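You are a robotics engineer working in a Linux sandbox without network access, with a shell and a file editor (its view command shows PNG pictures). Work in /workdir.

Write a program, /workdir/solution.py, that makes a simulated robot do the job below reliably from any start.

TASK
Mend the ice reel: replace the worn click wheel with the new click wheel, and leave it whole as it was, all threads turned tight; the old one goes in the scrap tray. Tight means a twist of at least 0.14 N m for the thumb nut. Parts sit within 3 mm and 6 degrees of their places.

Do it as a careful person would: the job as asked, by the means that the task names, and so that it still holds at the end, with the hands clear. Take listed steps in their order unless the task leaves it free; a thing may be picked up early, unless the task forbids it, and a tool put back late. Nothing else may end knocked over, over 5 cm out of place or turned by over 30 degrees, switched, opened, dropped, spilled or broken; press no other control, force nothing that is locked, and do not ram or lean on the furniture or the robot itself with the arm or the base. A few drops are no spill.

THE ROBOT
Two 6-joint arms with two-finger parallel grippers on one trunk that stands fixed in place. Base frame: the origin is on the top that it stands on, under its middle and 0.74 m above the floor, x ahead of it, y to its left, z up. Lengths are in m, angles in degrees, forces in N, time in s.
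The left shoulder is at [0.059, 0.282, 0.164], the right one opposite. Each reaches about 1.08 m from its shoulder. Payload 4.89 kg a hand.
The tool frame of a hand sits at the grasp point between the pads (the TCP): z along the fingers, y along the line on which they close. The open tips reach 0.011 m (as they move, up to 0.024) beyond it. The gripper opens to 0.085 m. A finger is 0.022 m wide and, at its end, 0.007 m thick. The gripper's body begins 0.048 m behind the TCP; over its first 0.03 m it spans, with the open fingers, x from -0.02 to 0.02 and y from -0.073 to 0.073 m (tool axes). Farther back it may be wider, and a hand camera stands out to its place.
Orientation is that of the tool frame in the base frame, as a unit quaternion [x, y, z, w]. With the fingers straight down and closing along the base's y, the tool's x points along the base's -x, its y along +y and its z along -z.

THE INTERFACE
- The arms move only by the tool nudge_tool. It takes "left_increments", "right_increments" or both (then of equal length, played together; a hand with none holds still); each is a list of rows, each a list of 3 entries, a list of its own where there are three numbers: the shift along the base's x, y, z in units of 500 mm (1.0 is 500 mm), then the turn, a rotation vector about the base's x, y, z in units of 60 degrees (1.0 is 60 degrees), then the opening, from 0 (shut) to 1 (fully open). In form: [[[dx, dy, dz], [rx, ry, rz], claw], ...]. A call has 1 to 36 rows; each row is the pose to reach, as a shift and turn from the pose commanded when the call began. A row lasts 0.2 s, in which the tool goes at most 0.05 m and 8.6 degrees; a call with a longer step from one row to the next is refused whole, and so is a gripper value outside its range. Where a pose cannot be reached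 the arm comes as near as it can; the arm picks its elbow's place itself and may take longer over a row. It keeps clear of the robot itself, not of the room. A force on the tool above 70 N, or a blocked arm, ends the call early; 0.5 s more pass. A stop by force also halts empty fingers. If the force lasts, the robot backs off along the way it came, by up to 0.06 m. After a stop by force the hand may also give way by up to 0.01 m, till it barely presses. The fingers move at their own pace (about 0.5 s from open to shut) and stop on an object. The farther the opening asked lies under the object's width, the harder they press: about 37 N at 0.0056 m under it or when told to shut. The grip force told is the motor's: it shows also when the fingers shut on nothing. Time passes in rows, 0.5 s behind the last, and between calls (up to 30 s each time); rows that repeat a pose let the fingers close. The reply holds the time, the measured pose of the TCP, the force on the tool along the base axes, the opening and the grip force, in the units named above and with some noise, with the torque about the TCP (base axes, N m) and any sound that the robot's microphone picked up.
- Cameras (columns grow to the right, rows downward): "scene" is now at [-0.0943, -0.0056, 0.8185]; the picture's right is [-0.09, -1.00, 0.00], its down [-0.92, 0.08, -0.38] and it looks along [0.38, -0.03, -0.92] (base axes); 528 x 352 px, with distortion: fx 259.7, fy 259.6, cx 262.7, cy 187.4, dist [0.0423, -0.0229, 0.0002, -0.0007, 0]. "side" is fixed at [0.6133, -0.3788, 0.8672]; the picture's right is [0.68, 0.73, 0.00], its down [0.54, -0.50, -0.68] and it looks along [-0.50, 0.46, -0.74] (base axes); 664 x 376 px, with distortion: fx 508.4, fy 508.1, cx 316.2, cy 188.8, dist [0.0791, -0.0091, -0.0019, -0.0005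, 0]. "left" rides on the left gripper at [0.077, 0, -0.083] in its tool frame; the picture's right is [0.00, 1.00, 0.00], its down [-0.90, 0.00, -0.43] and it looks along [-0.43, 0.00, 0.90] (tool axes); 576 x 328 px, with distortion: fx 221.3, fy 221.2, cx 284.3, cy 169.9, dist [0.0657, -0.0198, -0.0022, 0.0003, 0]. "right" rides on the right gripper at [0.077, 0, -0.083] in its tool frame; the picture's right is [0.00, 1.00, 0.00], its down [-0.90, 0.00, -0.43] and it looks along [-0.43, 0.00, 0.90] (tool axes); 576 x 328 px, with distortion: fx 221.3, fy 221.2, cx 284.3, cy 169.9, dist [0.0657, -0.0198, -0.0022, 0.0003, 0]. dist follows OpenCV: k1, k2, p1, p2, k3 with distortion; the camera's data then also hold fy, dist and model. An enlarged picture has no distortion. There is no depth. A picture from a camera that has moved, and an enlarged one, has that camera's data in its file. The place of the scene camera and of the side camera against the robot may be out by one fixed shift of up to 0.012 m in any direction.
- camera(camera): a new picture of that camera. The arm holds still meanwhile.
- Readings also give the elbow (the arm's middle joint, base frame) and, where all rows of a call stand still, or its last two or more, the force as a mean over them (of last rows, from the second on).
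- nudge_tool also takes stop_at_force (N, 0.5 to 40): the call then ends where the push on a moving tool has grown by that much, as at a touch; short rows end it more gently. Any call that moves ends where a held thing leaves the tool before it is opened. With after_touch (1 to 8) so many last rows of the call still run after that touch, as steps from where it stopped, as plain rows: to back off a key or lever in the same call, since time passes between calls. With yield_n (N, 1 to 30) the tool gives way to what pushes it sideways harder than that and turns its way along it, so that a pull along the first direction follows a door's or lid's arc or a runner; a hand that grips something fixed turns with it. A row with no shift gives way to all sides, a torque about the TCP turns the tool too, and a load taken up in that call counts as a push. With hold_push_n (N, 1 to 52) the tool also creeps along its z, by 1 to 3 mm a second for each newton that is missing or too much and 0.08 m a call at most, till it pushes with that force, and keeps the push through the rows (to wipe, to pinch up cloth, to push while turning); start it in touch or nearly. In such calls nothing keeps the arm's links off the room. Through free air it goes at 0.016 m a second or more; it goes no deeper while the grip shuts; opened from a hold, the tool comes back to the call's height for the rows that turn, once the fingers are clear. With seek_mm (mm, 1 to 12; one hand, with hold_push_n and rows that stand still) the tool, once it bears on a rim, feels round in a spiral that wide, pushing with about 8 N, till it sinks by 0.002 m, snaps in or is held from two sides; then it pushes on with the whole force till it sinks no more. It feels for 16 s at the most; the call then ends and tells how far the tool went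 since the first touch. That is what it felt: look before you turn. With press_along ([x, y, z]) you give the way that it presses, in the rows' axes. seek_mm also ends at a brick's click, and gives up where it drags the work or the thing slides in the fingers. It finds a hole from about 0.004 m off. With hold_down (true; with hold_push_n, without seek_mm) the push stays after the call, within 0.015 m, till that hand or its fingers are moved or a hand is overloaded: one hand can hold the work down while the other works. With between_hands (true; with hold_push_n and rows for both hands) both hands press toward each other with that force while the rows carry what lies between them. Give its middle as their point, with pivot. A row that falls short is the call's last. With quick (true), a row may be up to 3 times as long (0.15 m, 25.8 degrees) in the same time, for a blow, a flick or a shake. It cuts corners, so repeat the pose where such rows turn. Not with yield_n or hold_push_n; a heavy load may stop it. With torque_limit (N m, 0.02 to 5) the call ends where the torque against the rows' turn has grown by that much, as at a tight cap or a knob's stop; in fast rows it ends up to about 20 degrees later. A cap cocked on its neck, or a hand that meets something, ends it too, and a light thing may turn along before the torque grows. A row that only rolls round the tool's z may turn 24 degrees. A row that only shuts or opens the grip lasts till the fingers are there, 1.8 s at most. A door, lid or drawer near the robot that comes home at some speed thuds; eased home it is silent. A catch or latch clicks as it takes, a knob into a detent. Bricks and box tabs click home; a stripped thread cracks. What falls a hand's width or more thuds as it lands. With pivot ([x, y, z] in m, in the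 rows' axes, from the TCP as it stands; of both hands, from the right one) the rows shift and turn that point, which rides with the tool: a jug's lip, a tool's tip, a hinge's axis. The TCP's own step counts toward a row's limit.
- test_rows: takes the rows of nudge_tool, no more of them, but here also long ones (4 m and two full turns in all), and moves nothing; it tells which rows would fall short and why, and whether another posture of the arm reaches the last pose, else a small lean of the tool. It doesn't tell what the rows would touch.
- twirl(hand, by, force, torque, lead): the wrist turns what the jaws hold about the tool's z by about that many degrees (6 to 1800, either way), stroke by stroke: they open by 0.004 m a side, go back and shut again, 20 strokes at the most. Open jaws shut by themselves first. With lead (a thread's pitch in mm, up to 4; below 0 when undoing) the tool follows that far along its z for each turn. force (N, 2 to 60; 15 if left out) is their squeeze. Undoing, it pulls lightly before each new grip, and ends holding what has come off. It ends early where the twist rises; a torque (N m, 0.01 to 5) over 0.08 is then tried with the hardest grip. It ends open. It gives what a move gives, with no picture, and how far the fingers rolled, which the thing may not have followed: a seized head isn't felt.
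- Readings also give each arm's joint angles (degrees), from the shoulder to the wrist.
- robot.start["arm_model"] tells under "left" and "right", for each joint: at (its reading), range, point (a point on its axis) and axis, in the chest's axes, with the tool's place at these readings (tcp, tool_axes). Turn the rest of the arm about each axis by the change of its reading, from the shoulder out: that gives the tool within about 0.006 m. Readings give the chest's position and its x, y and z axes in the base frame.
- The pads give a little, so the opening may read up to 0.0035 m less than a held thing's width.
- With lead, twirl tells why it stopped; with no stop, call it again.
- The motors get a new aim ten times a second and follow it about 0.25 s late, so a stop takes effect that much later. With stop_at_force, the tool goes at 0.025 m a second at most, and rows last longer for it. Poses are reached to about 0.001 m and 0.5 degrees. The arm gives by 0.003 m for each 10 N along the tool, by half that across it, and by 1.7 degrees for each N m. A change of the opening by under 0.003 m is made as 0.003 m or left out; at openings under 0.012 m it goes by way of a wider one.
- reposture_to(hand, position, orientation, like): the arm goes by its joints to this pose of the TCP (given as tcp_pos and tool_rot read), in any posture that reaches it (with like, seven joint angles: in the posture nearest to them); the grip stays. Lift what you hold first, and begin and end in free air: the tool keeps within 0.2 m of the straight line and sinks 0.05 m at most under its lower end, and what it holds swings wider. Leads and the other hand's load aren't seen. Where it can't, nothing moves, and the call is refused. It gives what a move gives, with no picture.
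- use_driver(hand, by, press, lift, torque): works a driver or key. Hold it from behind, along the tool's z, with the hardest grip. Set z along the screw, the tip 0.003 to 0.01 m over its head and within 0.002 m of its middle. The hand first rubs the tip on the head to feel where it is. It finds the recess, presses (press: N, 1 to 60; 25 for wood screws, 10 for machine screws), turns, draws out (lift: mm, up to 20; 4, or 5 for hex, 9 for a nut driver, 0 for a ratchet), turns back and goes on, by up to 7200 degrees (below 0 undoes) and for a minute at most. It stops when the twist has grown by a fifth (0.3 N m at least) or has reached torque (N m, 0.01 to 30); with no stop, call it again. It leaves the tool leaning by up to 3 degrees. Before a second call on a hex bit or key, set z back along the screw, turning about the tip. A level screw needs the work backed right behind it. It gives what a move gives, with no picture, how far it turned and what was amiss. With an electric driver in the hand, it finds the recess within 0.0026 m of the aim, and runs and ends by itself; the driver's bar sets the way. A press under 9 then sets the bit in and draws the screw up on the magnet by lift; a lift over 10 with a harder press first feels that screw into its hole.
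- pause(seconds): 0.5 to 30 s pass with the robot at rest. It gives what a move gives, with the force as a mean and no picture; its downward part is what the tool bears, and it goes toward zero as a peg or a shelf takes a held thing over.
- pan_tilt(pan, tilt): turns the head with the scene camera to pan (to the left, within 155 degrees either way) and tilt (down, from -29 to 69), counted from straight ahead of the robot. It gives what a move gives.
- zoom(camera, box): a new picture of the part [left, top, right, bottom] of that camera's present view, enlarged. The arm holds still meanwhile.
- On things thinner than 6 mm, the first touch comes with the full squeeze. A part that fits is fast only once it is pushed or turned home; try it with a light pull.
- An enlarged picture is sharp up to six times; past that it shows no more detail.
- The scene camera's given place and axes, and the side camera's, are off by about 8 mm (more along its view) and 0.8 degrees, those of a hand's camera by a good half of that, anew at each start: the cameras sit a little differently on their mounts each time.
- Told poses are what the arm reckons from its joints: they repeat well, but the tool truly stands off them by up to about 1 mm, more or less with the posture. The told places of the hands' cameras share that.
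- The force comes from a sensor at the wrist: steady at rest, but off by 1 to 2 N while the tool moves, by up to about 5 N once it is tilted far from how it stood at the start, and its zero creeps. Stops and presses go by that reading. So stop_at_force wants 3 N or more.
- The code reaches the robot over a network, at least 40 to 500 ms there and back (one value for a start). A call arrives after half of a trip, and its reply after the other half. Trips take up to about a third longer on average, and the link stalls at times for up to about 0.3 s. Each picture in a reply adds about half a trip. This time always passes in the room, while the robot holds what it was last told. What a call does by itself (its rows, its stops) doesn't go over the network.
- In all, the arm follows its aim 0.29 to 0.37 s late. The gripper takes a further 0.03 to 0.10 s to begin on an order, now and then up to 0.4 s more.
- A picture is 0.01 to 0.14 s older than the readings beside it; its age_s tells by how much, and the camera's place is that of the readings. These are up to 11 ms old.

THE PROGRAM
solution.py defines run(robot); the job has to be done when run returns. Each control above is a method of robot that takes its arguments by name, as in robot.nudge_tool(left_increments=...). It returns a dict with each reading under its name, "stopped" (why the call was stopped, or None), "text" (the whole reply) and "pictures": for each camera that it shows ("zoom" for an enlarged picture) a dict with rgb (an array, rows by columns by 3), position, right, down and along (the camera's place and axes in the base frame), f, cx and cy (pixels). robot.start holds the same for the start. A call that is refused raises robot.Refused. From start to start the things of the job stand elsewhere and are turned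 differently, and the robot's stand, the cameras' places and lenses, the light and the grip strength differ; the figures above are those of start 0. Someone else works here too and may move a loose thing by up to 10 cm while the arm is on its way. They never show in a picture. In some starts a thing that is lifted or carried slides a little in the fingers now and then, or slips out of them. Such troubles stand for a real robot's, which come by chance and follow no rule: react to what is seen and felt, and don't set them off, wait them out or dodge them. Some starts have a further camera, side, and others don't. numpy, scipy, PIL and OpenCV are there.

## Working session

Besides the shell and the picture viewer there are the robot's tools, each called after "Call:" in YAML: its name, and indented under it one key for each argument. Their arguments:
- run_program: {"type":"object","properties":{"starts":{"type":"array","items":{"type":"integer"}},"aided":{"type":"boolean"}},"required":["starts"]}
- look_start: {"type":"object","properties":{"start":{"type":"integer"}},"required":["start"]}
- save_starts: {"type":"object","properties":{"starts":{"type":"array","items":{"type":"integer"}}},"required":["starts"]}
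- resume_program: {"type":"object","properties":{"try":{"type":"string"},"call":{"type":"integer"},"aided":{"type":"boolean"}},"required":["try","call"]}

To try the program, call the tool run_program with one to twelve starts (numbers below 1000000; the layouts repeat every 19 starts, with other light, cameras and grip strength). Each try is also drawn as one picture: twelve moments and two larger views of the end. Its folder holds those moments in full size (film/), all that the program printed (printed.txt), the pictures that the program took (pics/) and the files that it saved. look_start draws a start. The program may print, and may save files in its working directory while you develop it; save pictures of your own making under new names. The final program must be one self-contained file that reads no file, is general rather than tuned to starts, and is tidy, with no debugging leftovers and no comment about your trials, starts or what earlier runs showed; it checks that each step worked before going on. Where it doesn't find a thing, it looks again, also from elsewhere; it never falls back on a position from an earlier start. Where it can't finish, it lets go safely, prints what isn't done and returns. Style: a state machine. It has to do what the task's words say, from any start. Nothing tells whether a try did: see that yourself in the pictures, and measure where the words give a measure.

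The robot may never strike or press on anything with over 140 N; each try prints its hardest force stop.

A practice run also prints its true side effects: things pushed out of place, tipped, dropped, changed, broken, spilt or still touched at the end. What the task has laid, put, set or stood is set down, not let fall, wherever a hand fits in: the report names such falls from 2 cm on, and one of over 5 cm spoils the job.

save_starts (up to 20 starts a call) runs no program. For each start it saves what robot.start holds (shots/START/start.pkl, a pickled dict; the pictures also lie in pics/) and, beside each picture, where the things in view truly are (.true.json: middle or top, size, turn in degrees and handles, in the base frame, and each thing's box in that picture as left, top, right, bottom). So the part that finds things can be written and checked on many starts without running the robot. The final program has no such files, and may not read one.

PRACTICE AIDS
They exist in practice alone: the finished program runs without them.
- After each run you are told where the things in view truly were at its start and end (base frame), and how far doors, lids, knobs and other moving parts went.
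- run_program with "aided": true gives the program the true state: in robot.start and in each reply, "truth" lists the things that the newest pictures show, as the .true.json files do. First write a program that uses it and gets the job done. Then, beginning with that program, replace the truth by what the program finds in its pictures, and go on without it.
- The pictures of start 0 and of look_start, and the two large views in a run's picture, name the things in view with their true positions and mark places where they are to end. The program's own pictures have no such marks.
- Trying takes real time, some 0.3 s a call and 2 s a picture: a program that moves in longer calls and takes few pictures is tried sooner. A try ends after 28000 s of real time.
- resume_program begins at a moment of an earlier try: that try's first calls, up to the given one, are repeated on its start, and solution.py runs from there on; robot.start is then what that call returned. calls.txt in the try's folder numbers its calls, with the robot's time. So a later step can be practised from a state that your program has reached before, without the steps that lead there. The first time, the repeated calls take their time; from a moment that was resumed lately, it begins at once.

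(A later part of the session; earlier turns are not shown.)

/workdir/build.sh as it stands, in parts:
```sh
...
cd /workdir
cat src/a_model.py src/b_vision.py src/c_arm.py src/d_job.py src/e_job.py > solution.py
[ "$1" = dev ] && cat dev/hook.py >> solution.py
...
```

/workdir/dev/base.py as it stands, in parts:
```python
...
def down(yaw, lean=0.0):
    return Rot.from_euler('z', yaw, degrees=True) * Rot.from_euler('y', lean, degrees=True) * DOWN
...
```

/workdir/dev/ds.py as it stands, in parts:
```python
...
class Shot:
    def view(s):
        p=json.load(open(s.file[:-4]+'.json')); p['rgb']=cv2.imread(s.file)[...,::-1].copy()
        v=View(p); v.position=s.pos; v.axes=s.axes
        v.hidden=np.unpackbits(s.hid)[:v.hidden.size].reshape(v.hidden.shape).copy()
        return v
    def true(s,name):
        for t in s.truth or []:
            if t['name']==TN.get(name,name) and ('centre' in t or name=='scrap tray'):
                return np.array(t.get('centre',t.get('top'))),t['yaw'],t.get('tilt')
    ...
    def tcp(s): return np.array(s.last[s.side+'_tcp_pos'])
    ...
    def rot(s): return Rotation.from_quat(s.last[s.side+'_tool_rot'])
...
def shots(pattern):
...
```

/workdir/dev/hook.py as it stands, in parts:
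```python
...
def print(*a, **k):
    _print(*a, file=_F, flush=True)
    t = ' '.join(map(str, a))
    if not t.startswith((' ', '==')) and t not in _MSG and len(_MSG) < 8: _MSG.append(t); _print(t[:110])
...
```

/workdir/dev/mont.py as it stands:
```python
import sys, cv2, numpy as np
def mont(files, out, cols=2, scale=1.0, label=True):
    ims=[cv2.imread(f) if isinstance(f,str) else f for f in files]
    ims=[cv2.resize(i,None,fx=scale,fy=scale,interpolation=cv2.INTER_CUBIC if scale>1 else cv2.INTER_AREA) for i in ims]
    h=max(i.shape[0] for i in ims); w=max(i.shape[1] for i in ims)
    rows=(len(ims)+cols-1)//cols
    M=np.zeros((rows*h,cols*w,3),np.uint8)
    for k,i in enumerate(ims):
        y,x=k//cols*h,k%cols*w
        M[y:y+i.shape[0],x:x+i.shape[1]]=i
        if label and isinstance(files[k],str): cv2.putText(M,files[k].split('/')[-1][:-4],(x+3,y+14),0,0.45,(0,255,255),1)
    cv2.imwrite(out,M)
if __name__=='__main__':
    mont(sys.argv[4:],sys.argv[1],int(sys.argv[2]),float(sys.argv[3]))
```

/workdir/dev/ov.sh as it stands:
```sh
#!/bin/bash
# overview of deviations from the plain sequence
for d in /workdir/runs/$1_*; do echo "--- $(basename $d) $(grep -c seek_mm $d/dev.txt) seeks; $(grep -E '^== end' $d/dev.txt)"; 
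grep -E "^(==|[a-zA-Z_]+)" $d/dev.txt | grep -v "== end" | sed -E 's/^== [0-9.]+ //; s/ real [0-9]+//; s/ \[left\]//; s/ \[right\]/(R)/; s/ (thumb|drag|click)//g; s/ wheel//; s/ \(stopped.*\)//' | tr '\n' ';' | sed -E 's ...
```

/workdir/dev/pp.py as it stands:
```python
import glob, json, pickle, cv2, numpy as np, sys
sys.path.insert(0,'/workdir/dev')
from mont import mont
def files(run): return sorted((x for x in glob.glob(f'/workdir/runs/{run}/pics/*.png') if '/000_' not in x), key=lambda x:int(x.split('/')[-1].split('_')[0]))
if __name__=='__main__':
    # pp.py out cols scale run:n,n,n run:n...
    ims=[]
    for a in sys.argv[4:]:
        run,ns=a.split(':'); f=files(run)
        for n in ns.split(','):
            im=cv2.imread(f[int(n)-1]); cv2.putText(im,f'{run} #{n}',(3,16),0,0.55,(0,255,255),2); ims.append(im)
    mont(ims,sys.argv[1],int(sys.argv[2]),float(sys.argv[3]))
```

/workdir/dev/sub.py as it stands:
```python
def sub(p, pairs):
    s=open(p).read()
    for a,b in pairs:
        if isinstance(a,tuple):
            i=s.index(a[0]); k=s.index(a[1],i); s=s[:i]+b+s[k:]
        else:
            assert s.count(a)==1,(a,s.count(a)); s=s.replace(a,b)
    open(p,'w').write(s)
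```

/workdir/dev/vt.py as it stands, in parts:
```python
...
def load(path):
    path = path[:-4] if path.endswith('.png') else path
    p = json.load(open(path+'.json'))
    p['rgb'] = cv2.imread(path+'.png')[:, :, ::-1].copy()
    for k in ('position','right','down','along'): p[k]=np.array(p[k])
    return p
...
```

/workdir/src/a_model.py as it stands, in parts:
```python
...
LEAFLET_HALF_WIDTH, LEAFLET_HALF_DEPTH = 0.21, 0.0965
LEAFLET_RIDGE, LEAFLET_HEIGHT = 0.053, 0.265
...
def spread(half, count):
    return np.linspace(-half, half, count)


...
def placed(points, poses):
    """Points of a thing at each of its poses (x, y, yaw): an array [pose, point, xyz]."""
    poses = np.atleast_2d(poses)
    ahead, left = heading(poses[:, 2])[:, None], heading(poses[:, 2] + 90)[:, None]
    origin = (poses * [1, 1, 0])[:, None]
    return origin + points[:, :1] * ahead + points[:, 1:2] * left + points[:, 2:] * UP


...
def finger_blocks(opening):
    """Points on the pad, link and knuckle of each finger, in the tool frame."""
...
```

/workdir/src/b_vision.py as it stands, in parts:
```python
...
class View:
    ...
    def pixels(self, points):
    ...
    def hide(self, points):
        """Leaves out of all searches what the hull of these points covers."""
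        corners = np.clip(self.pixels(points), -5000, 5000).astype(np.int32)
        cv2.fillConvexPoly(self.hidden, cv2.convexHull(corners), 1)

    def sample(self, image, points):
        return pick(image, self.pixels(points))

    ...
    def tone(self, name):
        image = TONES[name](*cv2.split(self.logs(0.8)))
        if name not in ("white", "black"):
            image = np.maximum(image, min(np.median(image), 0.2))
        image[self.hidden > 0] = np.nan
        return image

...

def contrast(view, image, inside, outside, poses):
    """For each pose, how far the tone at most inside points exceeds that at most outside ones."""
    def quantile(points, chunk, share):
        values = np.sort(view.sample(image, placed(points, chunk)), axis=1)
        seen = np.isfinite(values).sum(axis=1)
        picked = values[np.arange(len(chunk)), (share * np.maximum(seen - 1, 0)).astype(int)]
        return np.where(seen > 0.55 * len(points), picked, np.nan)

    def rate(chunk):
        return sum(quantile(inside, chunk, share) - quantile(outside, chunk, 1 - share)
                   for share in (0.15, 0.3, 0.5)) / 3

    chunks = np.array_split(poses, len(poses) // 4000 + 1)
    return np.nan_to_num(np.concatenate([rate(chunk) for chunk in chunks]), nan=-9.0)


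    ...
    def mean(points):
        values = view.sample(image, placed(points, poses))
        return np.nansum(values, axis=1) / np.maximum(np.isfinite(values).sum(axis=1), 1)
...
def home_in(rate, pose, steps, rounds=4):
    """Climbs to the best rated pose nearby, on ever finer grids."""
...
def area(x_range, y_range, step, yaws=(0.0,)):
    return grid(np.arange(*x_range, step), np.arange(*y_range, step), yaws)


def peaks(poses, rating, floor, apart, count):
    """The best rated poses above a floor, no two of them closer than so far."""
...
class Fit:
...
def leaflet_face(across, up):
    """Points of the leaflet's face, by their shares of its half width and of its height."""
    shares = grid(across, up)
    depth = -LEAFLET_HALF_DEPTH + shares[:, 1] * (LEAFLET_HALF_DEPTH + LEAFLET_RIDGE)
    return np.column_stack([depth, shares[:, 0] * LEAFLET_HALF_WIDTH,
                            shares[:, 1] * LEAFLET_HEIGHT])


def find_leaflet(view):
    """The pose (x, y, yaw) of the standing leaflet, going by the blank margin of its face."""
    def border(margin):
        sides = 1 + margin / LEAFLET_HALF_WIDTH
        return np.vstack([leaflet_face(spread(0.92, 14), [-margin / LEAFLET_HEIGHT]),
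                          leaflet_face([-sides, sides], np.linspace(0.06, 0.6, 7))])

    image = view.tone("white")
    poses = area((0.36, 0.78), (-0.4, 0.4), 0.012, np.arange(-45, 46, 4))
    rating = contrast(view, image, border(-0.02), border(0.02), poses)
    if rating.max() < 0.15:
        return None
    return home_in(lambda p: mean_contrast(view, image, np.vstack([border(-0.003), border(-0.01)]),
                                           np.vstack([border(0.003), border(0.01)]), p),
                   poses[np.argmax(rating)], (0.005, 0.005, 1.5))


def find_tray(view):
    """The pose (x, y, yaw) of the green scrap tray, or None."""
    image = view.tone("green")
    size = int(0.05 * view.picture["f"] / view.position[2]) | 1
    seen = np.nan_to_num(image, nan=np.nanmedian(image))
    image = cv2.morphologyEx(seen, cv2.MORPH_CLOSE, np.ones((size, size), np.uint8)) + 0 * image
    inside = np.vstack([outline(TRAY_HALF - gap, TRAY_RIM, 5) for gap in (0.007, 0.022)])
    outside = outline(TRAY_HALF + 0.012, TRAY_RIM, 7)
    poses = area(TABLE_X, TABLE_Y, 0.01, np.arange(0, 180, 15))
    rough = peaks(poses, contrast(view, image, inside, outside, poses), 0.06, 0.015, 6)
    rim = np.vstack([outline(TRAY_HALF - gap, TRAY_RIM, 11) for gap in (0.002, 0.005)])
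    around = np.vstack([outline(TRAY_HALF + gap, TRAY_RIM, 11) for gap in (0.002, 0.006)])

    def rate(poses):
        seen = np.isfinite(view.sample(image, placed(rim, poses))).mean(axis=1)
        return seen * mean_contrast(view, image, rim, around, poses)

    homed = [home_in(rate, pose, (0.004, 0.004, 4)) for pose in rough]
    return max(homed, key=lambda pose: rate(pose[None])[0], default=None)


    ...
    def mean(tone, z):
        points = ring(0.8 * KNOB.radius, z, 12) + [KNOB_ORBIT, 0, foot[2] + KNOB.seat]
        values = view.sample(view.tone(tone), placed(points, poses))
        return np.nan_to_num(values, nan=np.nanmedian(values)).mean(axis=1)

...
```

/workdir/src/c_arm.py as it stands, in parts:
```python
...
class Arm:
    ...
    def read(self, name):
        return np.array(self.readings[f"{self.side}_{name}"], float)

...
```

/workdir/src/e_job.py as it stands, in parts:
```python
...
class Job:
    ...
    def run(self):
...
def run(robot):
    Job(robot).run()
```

```bash
cd /workdir && dev/ov.sh 018 900; python3 - <<'E'
import pickle,numpy as np
L=pickle.load(open('/workdir/runs/018_start2010/log.pkl','rb'))
last=None
for e in L:
    if e['fn']=='pic':
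        t=[(x.get('centre'),x['yaw']) for x in e['truth'] if x['name']=='reel leaflet']
        print(e['n'],e['state'],e['side'],t[:1],e['last'][e['side']+'_tcp_pos'])
E
grep -E "find_leaflet|approach" runs/018_start2010/dev.txt
```

```text
--- 018_start2000 0 seeks; == end real 875 pictures 44
S N C P W w p c n OK 0.22 N m.;

--- 018_start2001 0 seeks; == end real 882 pictures 43
S N C P W w p c n OK 0.23 N m.;

--- 018_start2002 0 seeks; == end real 925 pictures 43
S N C P W w p c n OK 0.21 N m.;

--- 018_start2003 0 seeks; == end real 885 pictures 46
S N C P W w p grasp spool;lift spool;fit spool;c n OK 0.21 N m.;

--- 018_start2004 0 seeks; == end real 936 pictures 45
S N C P W grasp new;lift new;set_aside new;w p c n OK 0.26 N m.;

--- 018_start2005 0 seeks; == end real 941 pictures 44
S N C P W w p c n OK 0.26 N m.;

--- 018_start2006 0 seeks; == end real 904 pictures 43
S N C P W w p c n OK 0.24 N m.;

--- 018_start2007 0 seeks; == end real 907 pictures 44
S N C P W w p c n OK 0.21 N m.;

--- 018_start2008 0 seeks; == end real 859 pictures 43
S N C P W w p c n OK 0.22 N m.;

--- 018_start2009 0 seeks; == end real 894 pictures 43
S N C P W w p c n OK 0.23 N m.;

--- 018_start2010 1 seeks; == end real 1020 pictures 50
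S N C P W grasp new;lift new;set_aside new;w p grasp collar;grasp: the fingers did not shut on the collar;recover collar;locate collar;c n OK 0.23 N m.;

--- 018_start2011 2 seeks; == end real 934 pictures 43
S N C P W w p c n OK 0.21 N m.;

1 survey right [([0.555, -0.027, 0.133], -70.0)] [0.3001, -0.1198, 0.3994]
2 survey right [([0.555, -0.027, 0.133], -70.0)] [0.3001, -0.1198, 0.3994]
3 calibrate right [([0.555, -0.027, 0.133], -70.0)] [0.3916, 0.0268, 0.2099]
4 calibrate right [([0.555, -0.027, 0.133], -70.0)] [0.3314, 0.0274, 0.135]
5 calibrate right [([0.555, -0.027, 0.133], -70.0)] [0.3316, 0.0275, 0.1351]
6 calibrate right [([0.555, -0.027, 0.133], -70.0)] [0.3317, 0.0276, 0.135]
7 calibrate right [([0.555, -0.027, 0.133], -70.0)] [0.3318, 0.0277, 0.1349]
8 calibrate right [([0.555, -0.027, 0.133], -70.0)] [0.3327, 0.0874, 0.2102]
9 calibrate right [([0.555, -0.027, 0.133], -70.0)] [0.3312, 0.0273, 0.2502]
10 calibrate left [([0.555, -0.027, 0.133], -70.0)] [0.335, -0.0399, 0.2099]
11 calibrate left [([0.555, -0.027, 0.133], -70.0)] [0.3302, 0.0204, 0.1353]
12 calibrate left [([0.555, -0.027, 0.133], -70.0)] [0.3302, 0.0203, 0.1351]
13 calibrate left [([0.555, -0.027, 0.133], -70.0)] [0.3298, 0.0206, 0.1349]
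14 calibrate left [([0.555, -0.027, 0.133], -70.0)] [0.3296, 0.0206, 0.1351]
15 calibrate left [([0.555, -0.027, 0.133], -70.0)] [0.3896, 0.0252, 0.2104]
16 calibrate left [([0.555, -0.027, 0.133], -70.0)] [0.3296, 0.0205, 0.2503]
17 survey left [([0.555, -0.027, 0.133], -70.0)] [0.2995, -0.1199, 0.4]
18 survey left [([0.555, -0.027, 0.133], -70.0)] [0.2995, -0.1199, 0.4]
19 survey left [([0.555, -0.027, 0.133], -70.0)] [0.2995, -0.1199, 0.4]
20 unscrew left [([0.555, -0.027, 0.133], -70.0)] [0.3303, 0.0199, 0.1602]
21 set_aside left [([0.555, -0.027, 0.133], -70.0)] [0.2149, 0.0151, 0.0869]
22 grasp left [([0.555, -0.027, 0.133], -70.0)] [0.33, 0.0199, 0.1595]
23 set_aside left [([0.555, -0.027, 0.133], -70.0)] [0.2298, -0.0752, 0.0844]
24 grasp left [([0.555, -0.027, 0.133], -70.0)] [0.3301, 0.0199, 0.133]
25 set_aside left [([0.599, -0.036, 0.133], -79.0)] [0.4552, 0.1802, 0.0396]
26 set_aside left [([0.599, -0.036, 0.133], -79.0)] [0.4551, 0.1803, 0.1002]
27 grasp left [([0.599, -0.036, 0.133], -79.0)] [0.3305, 0.0201, 0.1269]
28 scrap left [([0.599, -0.036, 0.133], -79.0)] [0.3235, -0.3327, 0.1595]
29 scrap left [([0.599, -0.036, 0.133], -79.0)] [0.3236, -0.3328, 0.087]
30 grasp left [([0.599, -0.036, 0.133], -79.0)] [0.3096, -0.1773, 0.0852]
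31 set_aside left [([0.599, -0.036, 0.133], -79.0)] [0.4081, -0.1323, 0.0855]
32 grasp left [([0.599, -0.036, 0.133], -79.0)] [0.411, -0.1357, 0.0841]
33 fit left [([0.599, -0.036, 0.133], -79.0)] [0.33, 0.0202, 0.1353]
34 fit left [([0.599, -0.036, 0.133], -79.0)] [0.3304, 0.0199, 0.1499]
35 grasp left [([0.599, -0.036, 0.133], -79.0)] [0.4549, 0.1792, 0.0806]
36 fit left [([0.599, -0.036, 0.133], -79.0)] [0.3305, 0.02, 0.1328]
37 fit left [([0.599, -0.036, 0.133], -79.0)] [0.3303, 0.0198, 0.15]
38 grasp left [([0.599, -0.036, 0.133], -79.0)] [0.229, -0.0755, 0.0852]
39 locate left [([0.599, -0.036, 0.133], -79.0)] [0.3306, 0.0193, 0.1595]
40 locate left [([0.599, -0.036, 0.133], -79.0)] [0.2291, -0.0753, 0.2601]
41 locate left [([0.599, -0.036, 0.133], -79.0)] [0.2291, -0.0753, 0.2601]
42 grasp left [([0.599, -0.036, 0.133], -79.0)] [0.2105, -0.1291, 0.0851]
43 fit left [([0.599, -0.036, 0.133], -79.0)] [0.33, 0.0198, 0.1368]
44 fit left [([0.599, -0.036, 0.133], -79.0)] [0.33, 0.0201, 0.159]
45 grasp left [([0.599, -0.036, 0.133], -79.0)] [0.2146, 0.0149, 0.0872]
46 start_thread left [([0.599, -0.036, 0.133], -79.0)] [0.3299, 0.0195, 0.1391]
47 tighten left [([0.599, -0.036, 0.133], -79.0)] [0.3304, 0.0201, 0.1605]
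48 tighten left [([0.599, -0.036, 0.133], -79.0)] [0.3305, 0.0199, 0.1604]
49 inspect left [([0.599, -0.036, 0.133], -79.0)] [0.3201, -0.3194, 0.2596]
50 inspect left [([0.599, -0.036, 0.133], -79.0)] [0.3201, -0.3194, 0.2596]
    find_leaflet #1 [ 0.5571 -0.0192 20.75  ] true ([0.555, -0.027, 0.133], -70.0, 0)
    find_leaflet #17 [ 0.585  -0.1    19.9375] true ([0.555, -0.027, 0.133], -70.0, 0)
    approach left [  0.215    0.015    0.0271 -60.       0.    ] of 18 merit 0.0408
    approach left [  0.3304   0.02     0.0991 -90.       0.    ] of 10 merit 0.0150
    approach left [  0.2301  -0.0752   0.0252 -60.       0.    ] of 18 merit 0.0398
    approach left [  0.3304   0.02     0.0728 -45.       0.    ] of 22 merit 0.0087
    approach left [0.4552 0.18   0.0206 0.     0.    ] of 18 merit 0.0372
    approach left [  0.3304   0.02     0.0663 -45.       0.    ] of 16 merit 0.0022
    approach left [  0.3233  -0.333    0.0287 -66.5      0.    ] of 311 merit 0.0058
    approach left [  0.3092  -0.1774   0.0259  -0.     -10.    ] of 6 merit -0.0071
    approach left [  0.4083  -0.132    0.0255 -60.     -10.    ] of 18 merit 0.0294
    approach left [  0.4106  -0.1356   0.0243 -45.       0.    ] of 30 merit 0.0180
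    approach left [  0.4552   0.1788   0.0208 -15.       0.    ] of 30 merit 0.0180
    approach left [  0.2293  -0.0749   0.0251 -60.       0.    ] of 30 merit 0.0180
    approach left [  0.2108  -0.1291   0.0251 -60.       0.    ] of 30 merit 0.0180
    approach left [  0.2149   0.0148   0.0271 -45.       0.    ] of 30 merit 0.0179
```

```bash
cd /workdir && python3 dev/pp.py /tmp/a.png 2 1.3 018_start2010:1,17,25,26; awk '/^== .* set_aside spool/{f=1} f' runs/018_start2010/dev.txt | cut -c1-250 | head -10; python3 - <<'E'
import pickle,glob,numpy as np
n=0
for d in sorted(glob.glob('/workdir/runs/01[3-8]_*/log.pkl')):
    for e in pickle.load(open(d,'rb')):
        if e['fn']=='find_leaflet':
            t=[x for x in e['truth'] if x['name']=='reel leaflet']
            if not t: print(d.split('/')[3],e['n'],e['r'],'no truth'); continue
            c,y=np.array(t[0]['centre'][:2]),t[0]['yaw']+90; n+=1
            if e['r'] is None: print(d.split('/')[3],e['n'],None,c,y); continue
            a=np.radians(y); R=np.array([[np.cos(a),np.sin(a)],[-np.sin(a),np.cos(a)]]); m=R@(e['r'][:2]-c)*1000
            if abs(m).max()>11 or abs(e['r'][2]-y)>2: print(d.split('/')[3],e['n'],m.round(0),round(e['r'][2]-y,1),c,y)
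print(n)
E
```

```text
== 410.0 set_aside spool [left] real 412
    approach left [0.4552 0.18   0.0206 0.     0.    ] of 18 merit 0.0372
      417.0 nudge_tool {'stop_at_force': 5.0} p [0.4552, 0.1802, 0.0396] F [-0.6, -0.4, -0.3] Tz -0.02 w 0.0568 : stopped in row 7 (left hand): touch
    fit_part #25 spool mid [0.4545 0.1807 0.029 ] tilt 0.8 spin -0.0 m 0.11 true ([0.453, 0.18, 0.024], -52.0, 14)
    fit_part #25 spool mid [0.4544 0.1797 0.018 ] tilt 14.4 spin -0.0 m 0.55 true ([0.453, 0.18, 0.024], -52.0, 14)
    hold mm [ 0.2  0.  20.6] -> [ 0.2  0.  20.6] w 0.0568
    fit_part #26 spool mid [0.4552 0.1788 0.011 ] tilt 0.0 spin 0.0 m 0.62 true ([0.455, 0.179, 0.017], -53.0, 0)
    fit_part #26 spool mid [0.4552 0.1788 0.011 ] tilt 0.0 spin 0.0 m 0.62 true ([0.455, 0.179, 0.017], -53.0, 0)
    has_tone #26 spool True
    has_tone #26 spool True
014_start10 1 [ 0.631625 -0.144875  2.375   ] no truth
014_start10 17 [ 0.626625 -0.15      1.8125  ] no truth
014_start12 1 [ 0.66325  -0.050125  0.75    ] no truth
014_start12 17 [ 0.665875 -0.0445    1.5     ] no truth
014_start13 1 [ 0.56925  0.114   16.75   ] no truth
014_start13 17 [ 0.554625  0.119875 17.25    ] no truth
014_start17 1 [  1. -80.] 1.1 [ 0.623 -0.09 ] 7.0
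014_start17 17 [  3. -63.] 1.1 [ 0.623 -0.09 ] 7.0
014_start6 1 [0.607125 0.018125 3.      ] no truth
014_start6 17 [0.607125 0.01175  3.      ] no truth
014_start8 1 [12.  7.] 0.9 [0.541 0.049] -8.0
015_start1145 1 [10. -9.] -3.2 [ 0.507 -0.087] 0.0
016_start1161 1 [-2. 17.] 0.7 [0.487 0.073] 9.0
016_start1165 1 [0.60775 0.01225 2.8125 ] no truth
016_start1165 17 [0.609   0.01175 3.1875 ] no truth
016_start1167 1 [-11.  -2.] 1.1 [0.541 0.049] -8.0
016_start1169 1 [ 0.62225  -0.154375  2.1875  ] no truth
016_start1169 17 [ 0.626625 -0.153     2.125   ] no truth
016_start1171 1 [ 0.6665   -0.047625 -0.0625  ] no truth
016_start1171 17 [ 0.667125 -0.04575   1.0625  ] no truth
017_start1184 1 [0.616    0.008625 3.      ] no truth
017_start1184 17 [0.609    0.013625 3.375   ] no truth
017_start1188 1 [ 0.629125 -0.144875  1.8125  ] no truth
017_start1188 17 [ 0.626625 -0.150625  2.375   ] no truth
017_start1190 1 [ 0.6665   -0.049375  0.75    ] no truth
017_start1190 17 [ 0.6665 -0.0475  0.875 ] no truth
018_start2001 1 [0.609625 0.01425  3.375   ] no truth
018_start2001 17 [0.608375 0.011125 3.      ] no truth
018_start2005 1 [ 0.6285  -0.15375  2.     ] no truth
018_start2005 17 [ 0.625375 -0.150625  2.1875  ] no truth
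018_start2007 1 [ 0.67025  -0.043125  1.3125  ] no truth
018_start2007 17 [ 0.664    -0.046375  1.0625  ] no truth
018_start2008 1 [ 0.54325   0.113625 16.6875  ] no truth
018_start2008 17 [ 0.555875  0.11925  17.0625  ] no truth
018_start2010 17 [  3. -79.] -0.1 [ 0.555 -0.027] 20.0
90
```

View /tmp/a.png

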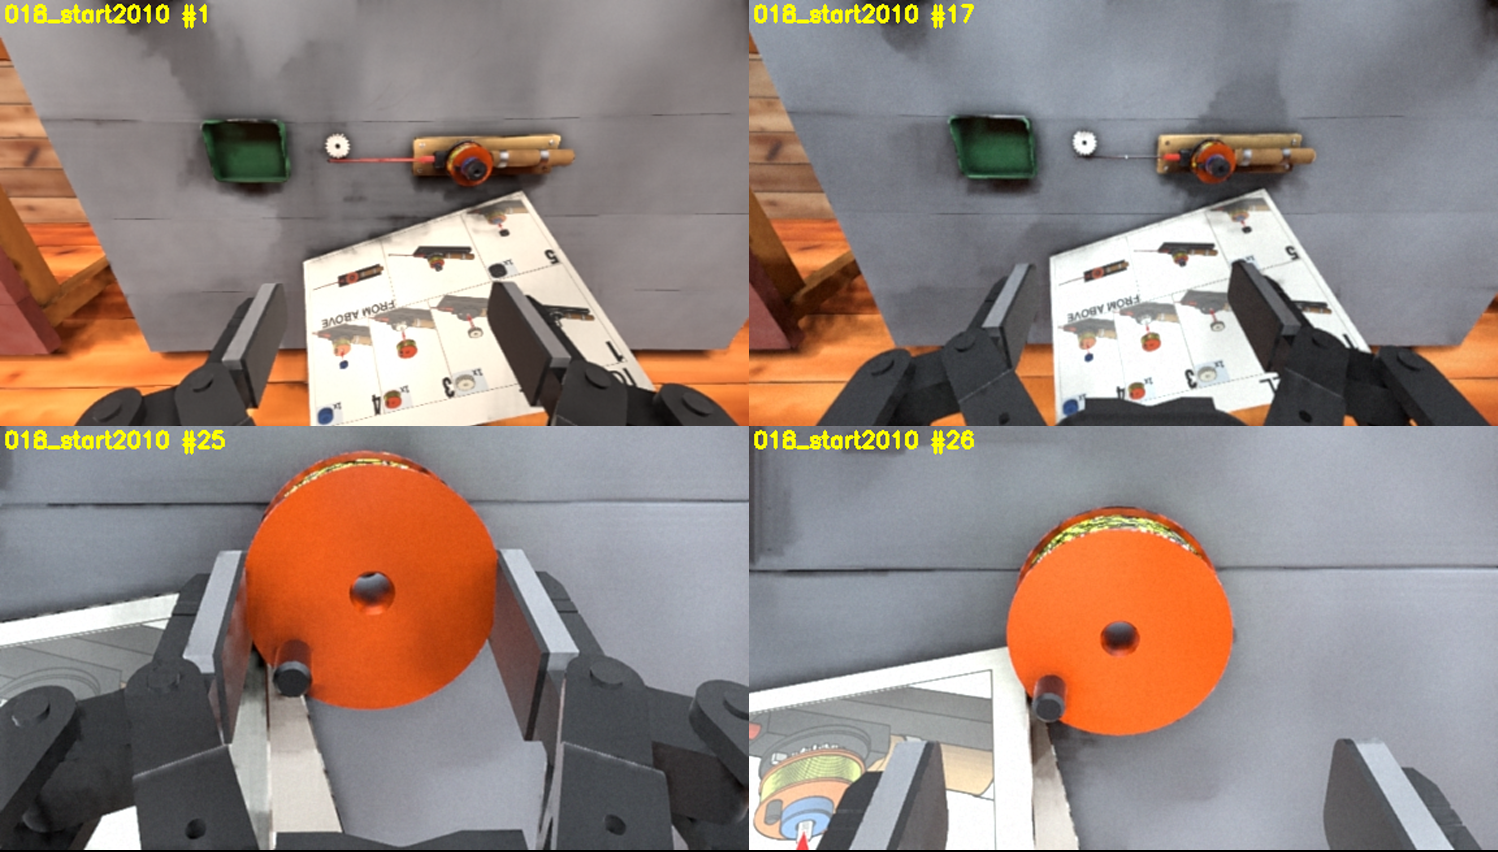

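```bash
cd /workdir && cat > dev/t12.py <<'E'
exec(open('/workdir/dev/ds.py').read())
import multiprocessing as mp, time
LEAF={}
def collect():
    S=[s for s in shots('01[3-9]_*')+shots('02*') if not s.zoom and s.tcp[2]>0.2]
    for s in shots('0[0-9][0-9]_*'):
        t=[x for x in (s.truth or []) if x['name']=='reel leaflet']
        if t and s.n<18: LEAF.setdefault(int(s.run.split('start')[1])%19,np.array([*t[0]['centre'][:2],t[0]['yaw']+90]))
    for n in range(19):
        for f in glob.glob(f'/workdir/shots/{n}/pics/*.true.json'):
            j=json.load(open(f)); j=j if isinstance(j,list) else j.get('things',[])
            for x in j:
                if x['name']=='reel leaflet': LEAF.setdefault(n,np.array([*x['centre'][:2],x['yaw']+90]))
    return S
def raw(s):
    v=s.view(); v.hidden[:]=0
    for b in finger_blocks(s.width): v.hide(s.tcp+s.rot.apply(b))
    return v
def miss(r,t):
    a=np.radians(t[2]); R=np.array([[np.cos(a),np.sin(a)],[-np.sin(a),np.cos(a)]]); return np.r_[R@(r[:2]-t[:2])*1000,r[2]-t[2]]
def truth(s): return LEAF[int(s.run.split('start')[1])%19]
if __name__=='__main__':
    S=collect(); print(len(S), sorted(LEAF))
    for s in S:
        if (s.run,s.n) in (('018_start2010',17),('018_start2010',1),('014_start17',1),('014_start17',17)):
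            v=raw(s); t=truth(s)
            def border(margin):
                sides = 1 + margin / LEAFLET_HALF_WIDTH
                return np.vstack([leaflet_face(spread(0.92, 14), [-margin / LEAFLET_HEIGHT]), leaflet_face([-sides, sides], np.linspace(0.06, 0.6, 7))])
            im=v.tone('white'); poses = area((0.36, 0.78), (-0.4, 0.4), 0.012, np.arange(-45, 46, 4))
            r=contrast(v,im,border(-0.02),border(0.02),poses); print(s.run,s.n,r.max(),miss(poses[r.argmax()],t),contrast(v,im,border(-0.02),border(0.02),t[None]))
            pic=cv2.resize(v.picture['rgb'][...,::-1].copy(),None,fx=2,fy=2)
            for pts,c in ((placed(border(-0.02),t)[0],(0,255,0)),(placed(border(0.02),t)[0],(0,0,255)),(placed(border(0),find_leaflet(v))[0],(255,0,0))):
                for p in v.pixels(pts): cv2.circle(pic,(int(p[0]*2+.5),int(p[1]*2+.5)),2,c,-1)
            cv2.imwrite(f'/tmp/l_{s.run}_{s.n}.png',pic)
    mont([cv2.imread(f) for f in sorted(glob.glob('/tmp/l_*.png'))],'/tmp/a.png',2,0.7)
E
rm -f /tmp/l_*; python3 dev/t12.py
```

```text
543 [0, 1, 2, 3, 4, 5, 6, 7, 8, 9, 10, 11, 12, 13, 14, 15, 16, 17, 18]
014_start17 1 0.86369467 [ 16.2828 -72.525    0.    ] [0.4488]
014_start17 17 0.883581 [ 17.7452 -60.6144   0.    ] [0.4725]
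018_start2010 1 0.66664344 [ 8.4572 -3.0782  3.    ] [0.5265]
018_start2010 17 0.76696825 [ 17.6607 -83.0488  -1.    ] [0.4912]
```

View /tmp/a.png

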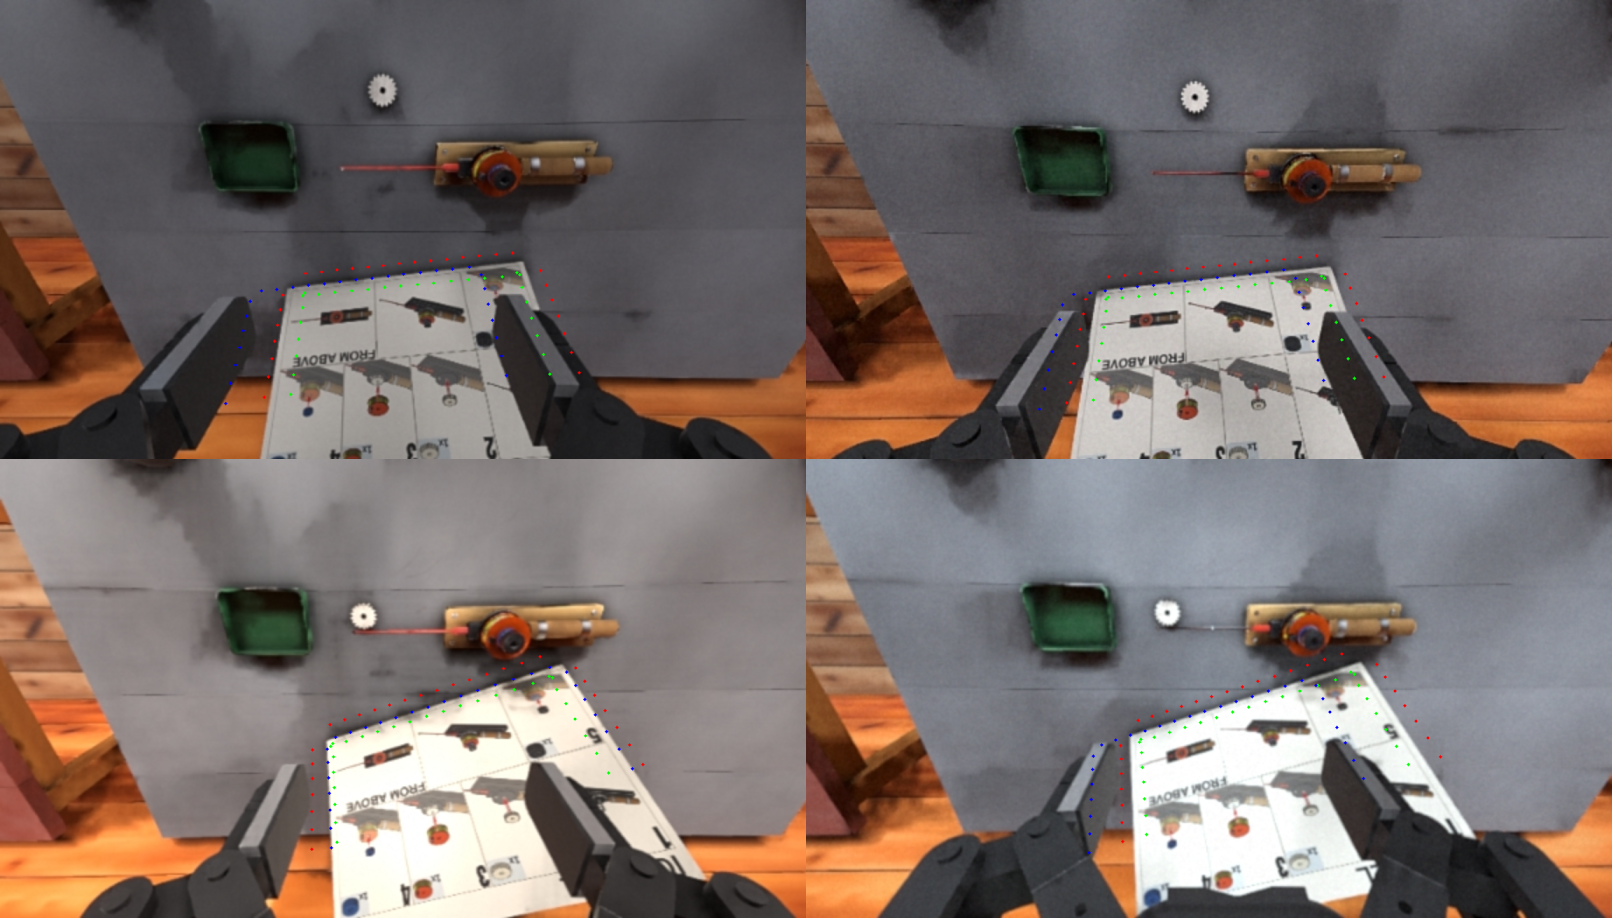

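```bash
cd /workdir && python3 - <<'E'
import sys; sys.path.insert(0,'dev')
from sub import sub
sub('src/b_vision.py',[
(("def find_leaflet(view):","def find_tray(view):"),
'''def find_leaflet(view):
    """The pose (x, y, yaw) of the standing leaflet, by the edges of its white face; or None."""
    def border(margin):
        """The foot edge and the two side edges, 14 points each."""
        side, up = 1 + margin / LEAFLET_HALF_WIDTH, np.linspace(0.2, 0.8, 14) ** 2
        return np.vstack([leaflet_face(spread(0.94, 14), [-margin / LEAFLET_HEIGHT]),
                          leaflet_face([-side, side], up)])

    def evidence(image, margin, poses):
        """For each pose and edge, the share of it along which the brightness steps down."""
        inside, outside = (view.sample(image, placed(border(m), poses)) for m in (-margin, margin))
        steps = np.nan_to_num(np.tanh((inside - outside) / 0.25))
        return steps.reshape(len(poses), 3, -1).mean(axis=2)

    def rate(poses):
        return sum(evidence(white, margin, poses) for margin in (0.002, 0.005)) @ [2, 1, 1]

    white = view.tone("white")
    blank = closed(view, white, 0.04)
    poses = area((0.36, 0.78), (-0.4, 0.4), 0.012, np.arange(-45, 46, 3))
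    rating = np.vstack([evidence(blank, 0.012, c) for c in np.array_split(poses, 20)]) @ [2, 1, 1]
    homed = [home_in(rate, pose, (0.003, 0.003, 1.0)) for pose in peaks(poses, rating, 0, 0.015, 6)]
    for pose in sorted(homed, key=lambda pose: -rate(pose[None])[0])[:1]:
        foot, *sides = evidence(white, 0.005, pose[None])[0]
        if foot > 0.5 and sum(sides) > 0.6:
            return pose
    return None


'''),
("""    image = view.tone("green")
    size = int(0.05 * view.picture["f"] / view.position[2]) | 1
    seen = np.nan_to_num(image, nan=np.nanmedian(image))
    image = cv2.morphologyEx(seen, cv2.MORPH_CLOSE, np.ones((size, size), np.uint8)) + 0 * image
""","""    image = closed(view, view.tone("green"), 0.05)
"""),
("def contrast(view, image,",'''def closed(view, image, width):
    """The image without the dips that are narrower than so much on the table."""
    size = int(width * view.picture["f"] / view.position[2]) | 1
    seen = np.nan_to_num(image, nan=np.nanmedian(image))
    return cv2.morphologyEx(seen, cv2.MORPH_CLOSE, np.ones((size, size), np.uint8)) + 0 * image


def contrast(view, image,''')])
E
cat > dev/t13.py <<'E'
exec(open('/workdir/dev/t12.py').read().split("if __name__")[0])
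def one(s):
    v=raw(s); t=time.time(); r=find_leaflet(v); dt=time.time()-t
    tr=truth(s)
    if s.run=='018_start2010' and s.n>24: tr=np.array([0.599,-0.036,11.])
    return s.run,s.n,s.state,s.tcp.round(2),None if r is None else miss(r,tr).round(1),dt
S=collect()
S=[s for s in S if s.state in ('survey','locate','inspect') and not (s.state=='survey' and s.n in (2,18))]
with mp.Pool(2) as p: R=p.map(one,S)
pickle.dump(R,open('/tmp/R.pkl','wb'))
for st in ('survey','locate','inspect'):
    Q=[r for r in R if r[2]==st]; M=np.array([r[4] for r in Q if r[4] is not None])
    print(st,len(Q),'found',len(M),'max',np.abs(M).max(axis=0) if len(M) else None,'mean',M.mean(axis=0) if len(M) else None,'sd',M.std(axis=0), np.mean([r[5] for r in Q]))
for r in R:
    if (r[4] is None and r[2]=='survey') or (r[4] is not None and (np.abs(r[4][:2]).max()>14 or abs(r[4][2])>3)): print(r[:5])
E
time python3 dev/t13.py
```

```text
survey 118 found 115 max [13.  15.6  1.8] mean [ 0.1565 -0.1339  0.313 ] sd [3.6309 3.5054 0.4956] 1.35038066112389
locate 247 found 137 max [156.1 175.3   2.4] mean [-2.2182  2.8964 -0.0175] sd [23.0335 25.6734  0.5127] 1.3889805836233533
inspect 60 found 32 max [4.5 4.7 1.4] mean [ 1.5844 -1.25   -0.1781] sd [1.6192 1.4667 0.4622] 1.3608973304430643
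('014_start18', 1, 'survey', array([ 0.3 , -0.12,  0.4 ]), None)
('014_start3', 1, 'survey', array([ 0.3 , -0.12,  0.4 ]), None)
('016_start1161', 1, 'survey', array([ 0.3 , -0.12,  0.4 ]), array([-3.1, 15.6,  0.9]))
('016_start1169', 65, 'locate', array([ 0.29, -0.09,  0.26]), array([-155.4,  172.7,   -2.4]))
('016_start1169', 77, 'locate', array([ 0.28, -0.12,  0.4 ]), array([-156.1,  174.6,   -1.5]))
('016_start1169', 180, 'locate', array([ 0.28, -0.12,  0.4 ]), array([-156.1,  175.3,   -2.4]))
('017_start1181', 1, 'survey', array([ 0.3 , -0.12,  0.4 ]), None)
real	5m4.608s
user	8m56.451s
sys	0m1.781s
```

```bash
cd /workdir && cat > dev/t14.py <<'E'
exec(open('/workdir/dev/t12.py').read().split("if __name__")[0])
S=collect(); ims=[]
for s in S:
    if (s.run,s.n) in (('014_start18',1),('014_start3',1),('017_start1181',1),('016_start1169',77)):
        v=raw(s); t=truth(s); print(s.run,s.n,t,s.true('reel leaflet'))
        def border(margin):
            side, up = 1 + margin / LEAFLET_HALF_WIDTH, np.linspace(0.2, 0.8, 14) ** 2
            return np.vstack([leaflet_face(spread(0.94, 14), [-margin / LEAFLET_HEIGHT]), leaflet_face([-side, side], up)])
        pic=cv2.resize(v.picture['rgb'][...,::-1].copy(),None,fx=2,fy=2)
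        for p in v.pixels(placed(border(0),t)[0]): cv2.circle(pic,(int(p[0]*2+.5),int(p[1]*2+.5)),2,(0,0,255),-1)
        ims.append(pic)
mont(ims,'/tmp/a.png',2,0.7)
E
python3 dev/t14.py
```

```text
014_start18 1 [ 0.587 -0.085 -5.   ] (array([ 0.587, -0.085,  0.133]), -95.0, 0)
014_start3 1 [ 0.595 -0.143  6.   ] (array([ 0.595, -0.143,  0.133]), -84.0, 0)
016_start1169 77 [ 0.626 -0.152  2.   ] None
017_start1181 1 [ 0.595 -0.143  6.   ] (array([ 0.595, -0.143,  0.133]), -84.0, 0)
```

View /tmp/a.png

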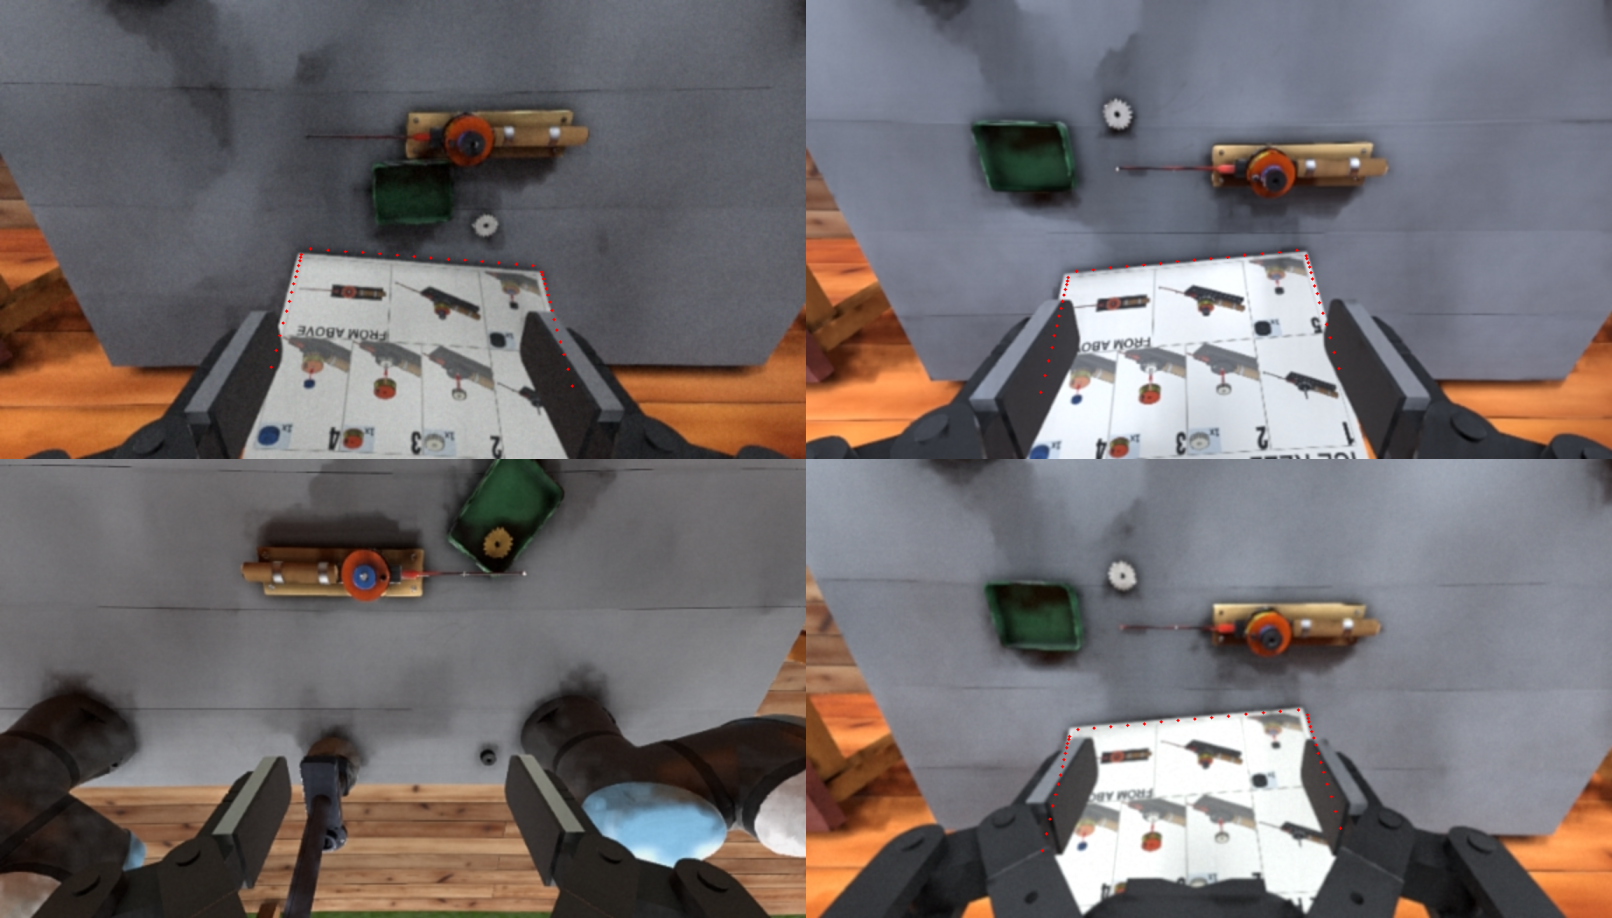

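```bash
cd /workdir && python3 - <<'E'
import sys; sys.path.insert(0,'dev')
from sub import sub
sub('src/b_vision.py',[
("np.linspace(0.2, 0.8, 14) ** 2","np.linspace(0.15, 0.7, 14) ** 2"),
(("    homed = [home_in(rate, pose, (0.003, 0.003, 1.0))","def find_tray(view):"),
'''    homed = [home_in(rate, pose, (0.003, 0.003, 1.0)) for pose in peaks(poses, rating, -9, 0.015, 6)]
    pose = max(homed, key=lambda pose: rate(pose[None])[0])
    foot, *sides = evidence(white, 0.005, pose[None])[0]
    face = view.sample(blank, placed(leaflet_face(spread(0.9, 9), [0.05, 0.15, 0.25]), pose))
    bright = np.mean(face > np.nanmedian(white) + 0.15)
    if DEBUG: print(round(foot,2), np.round(sides,2), round(bright,2), round(np.nanmedian(face)-np.nanmedian(white),2), end=' ')
    return pose if foot > 0.5 and sum(sides) > 0.5 and bright > 0.6 else None


''')])
E
cat > dev/t13.py <<'E'
exec(open('/workdir/dev/t12.py').read().split("if __name__")[0])
import io,contextlib
DEBUG=True
def one(s):
    v=raw(s); t=time.time(); o=io.StringIO()
    with contextlib.redirect_stdout(o): r=find_leaflet(v)
    dt=time.time()-t
    tr=truth(s)
    if s.run=='018_start2010' and s.n>24: tr=np.array([0.599,-0.036,11.])
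    return s.run,s.n,s.state,s.tcp.round(2),None if r is None else miss(r,tr).round(1),o.getvalue(),dt
S=collect()
S=[s for s in S if s.state in ('survey','locate','inspect') and not (s.state=='survey' and s.n in (2,18))]
with mp.Pool(2) as p: R=p.map(one,S)
pickle.dump(R,open('/tmp/R.pkl','wb'))
for st in ('survey','locate','inspect'):
    Q=[r for r in R if r[2]==st]; M=np.array([r[4] for r in Q if r[4] is not None])
    print(st,len(Q),'found',len(M),'max',np.abs(M).max(axis=0) if len(M) else None,'mean',M.mean(axis=0) if len(M) else None,'sd',M.std(axis=0))
for r in R:
    if (r[4] is None and r[2]=='survey') or (r[4] is not None and (np.abs(r[4][:2]).max()>14 or abs(r[4][2])>3)) or (r[0]=='016_start1169' and r[1] in (65,77,180)): print(r[:6])
print(sorted((float(r[5].split()[-1]),r[5]) for r in R if r[2]=='survey')[:5])
E
time python3 dev/t13.py
```

```text
survey 118 found 118 max [13.4 15.9  1.8] mean [0.1864 0.0686 0.3085] sd [3.7447 3.5159 0.5289]
locate 247 found 121 max [3.9 5.5 0.9] mean [ 0.9727 -1.0488  0.0397] sd [1.3423 1.4995 0.4165]
inspect 60 found 23 max [4.2 4.7 1.1] mean [ 0.9783 -1.3826 -0.0609] sd [1.438  1.8469 0.4351]
('016_start1161', 1, 'survey', array([ 0.3 , -0.12,  0.4 ]), array([-2.7, 15.9,  1. ]), '1.0 [0.08 0.99] 1.0 0.59 ')
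('016_start1169', 65, 'locate', array([ 0.29, -0.09,  0.26]), None, '0.58 [0.71 0.01] 0.0 -0.16 ')
('016_start1169', 77, 'locate', array([ 0.28, -0.12,  0.4 ]), None, '0.56 [0.76 0.03] 0.0 -0.1 ')
('016_start1169', 180, 'locate', array([ 0.28, -0.12,  0.4 ]), None, '0.57 [0.77 0.02] 0.0 -0.12 ')
[(0.5, '0.96 [0.97 0.91] 1.0 0.5 '), (0.5, '0.98 [0.87 0.86] 1.0 0.5 '), (0.51, '0.92 [0.99 0.42] 0.78 0.51 '), (0.51, '0.99 [0.43 0.63] 0.93 0.51 '), (0.52, '0.92 [ 0.99 -0.14] 0.78 0.52 ')]<string>:320: RuntimeWarning: All-NaN slice encountered

real	5m3.365s
user	8m59.761s
sys	0m1.584s
```

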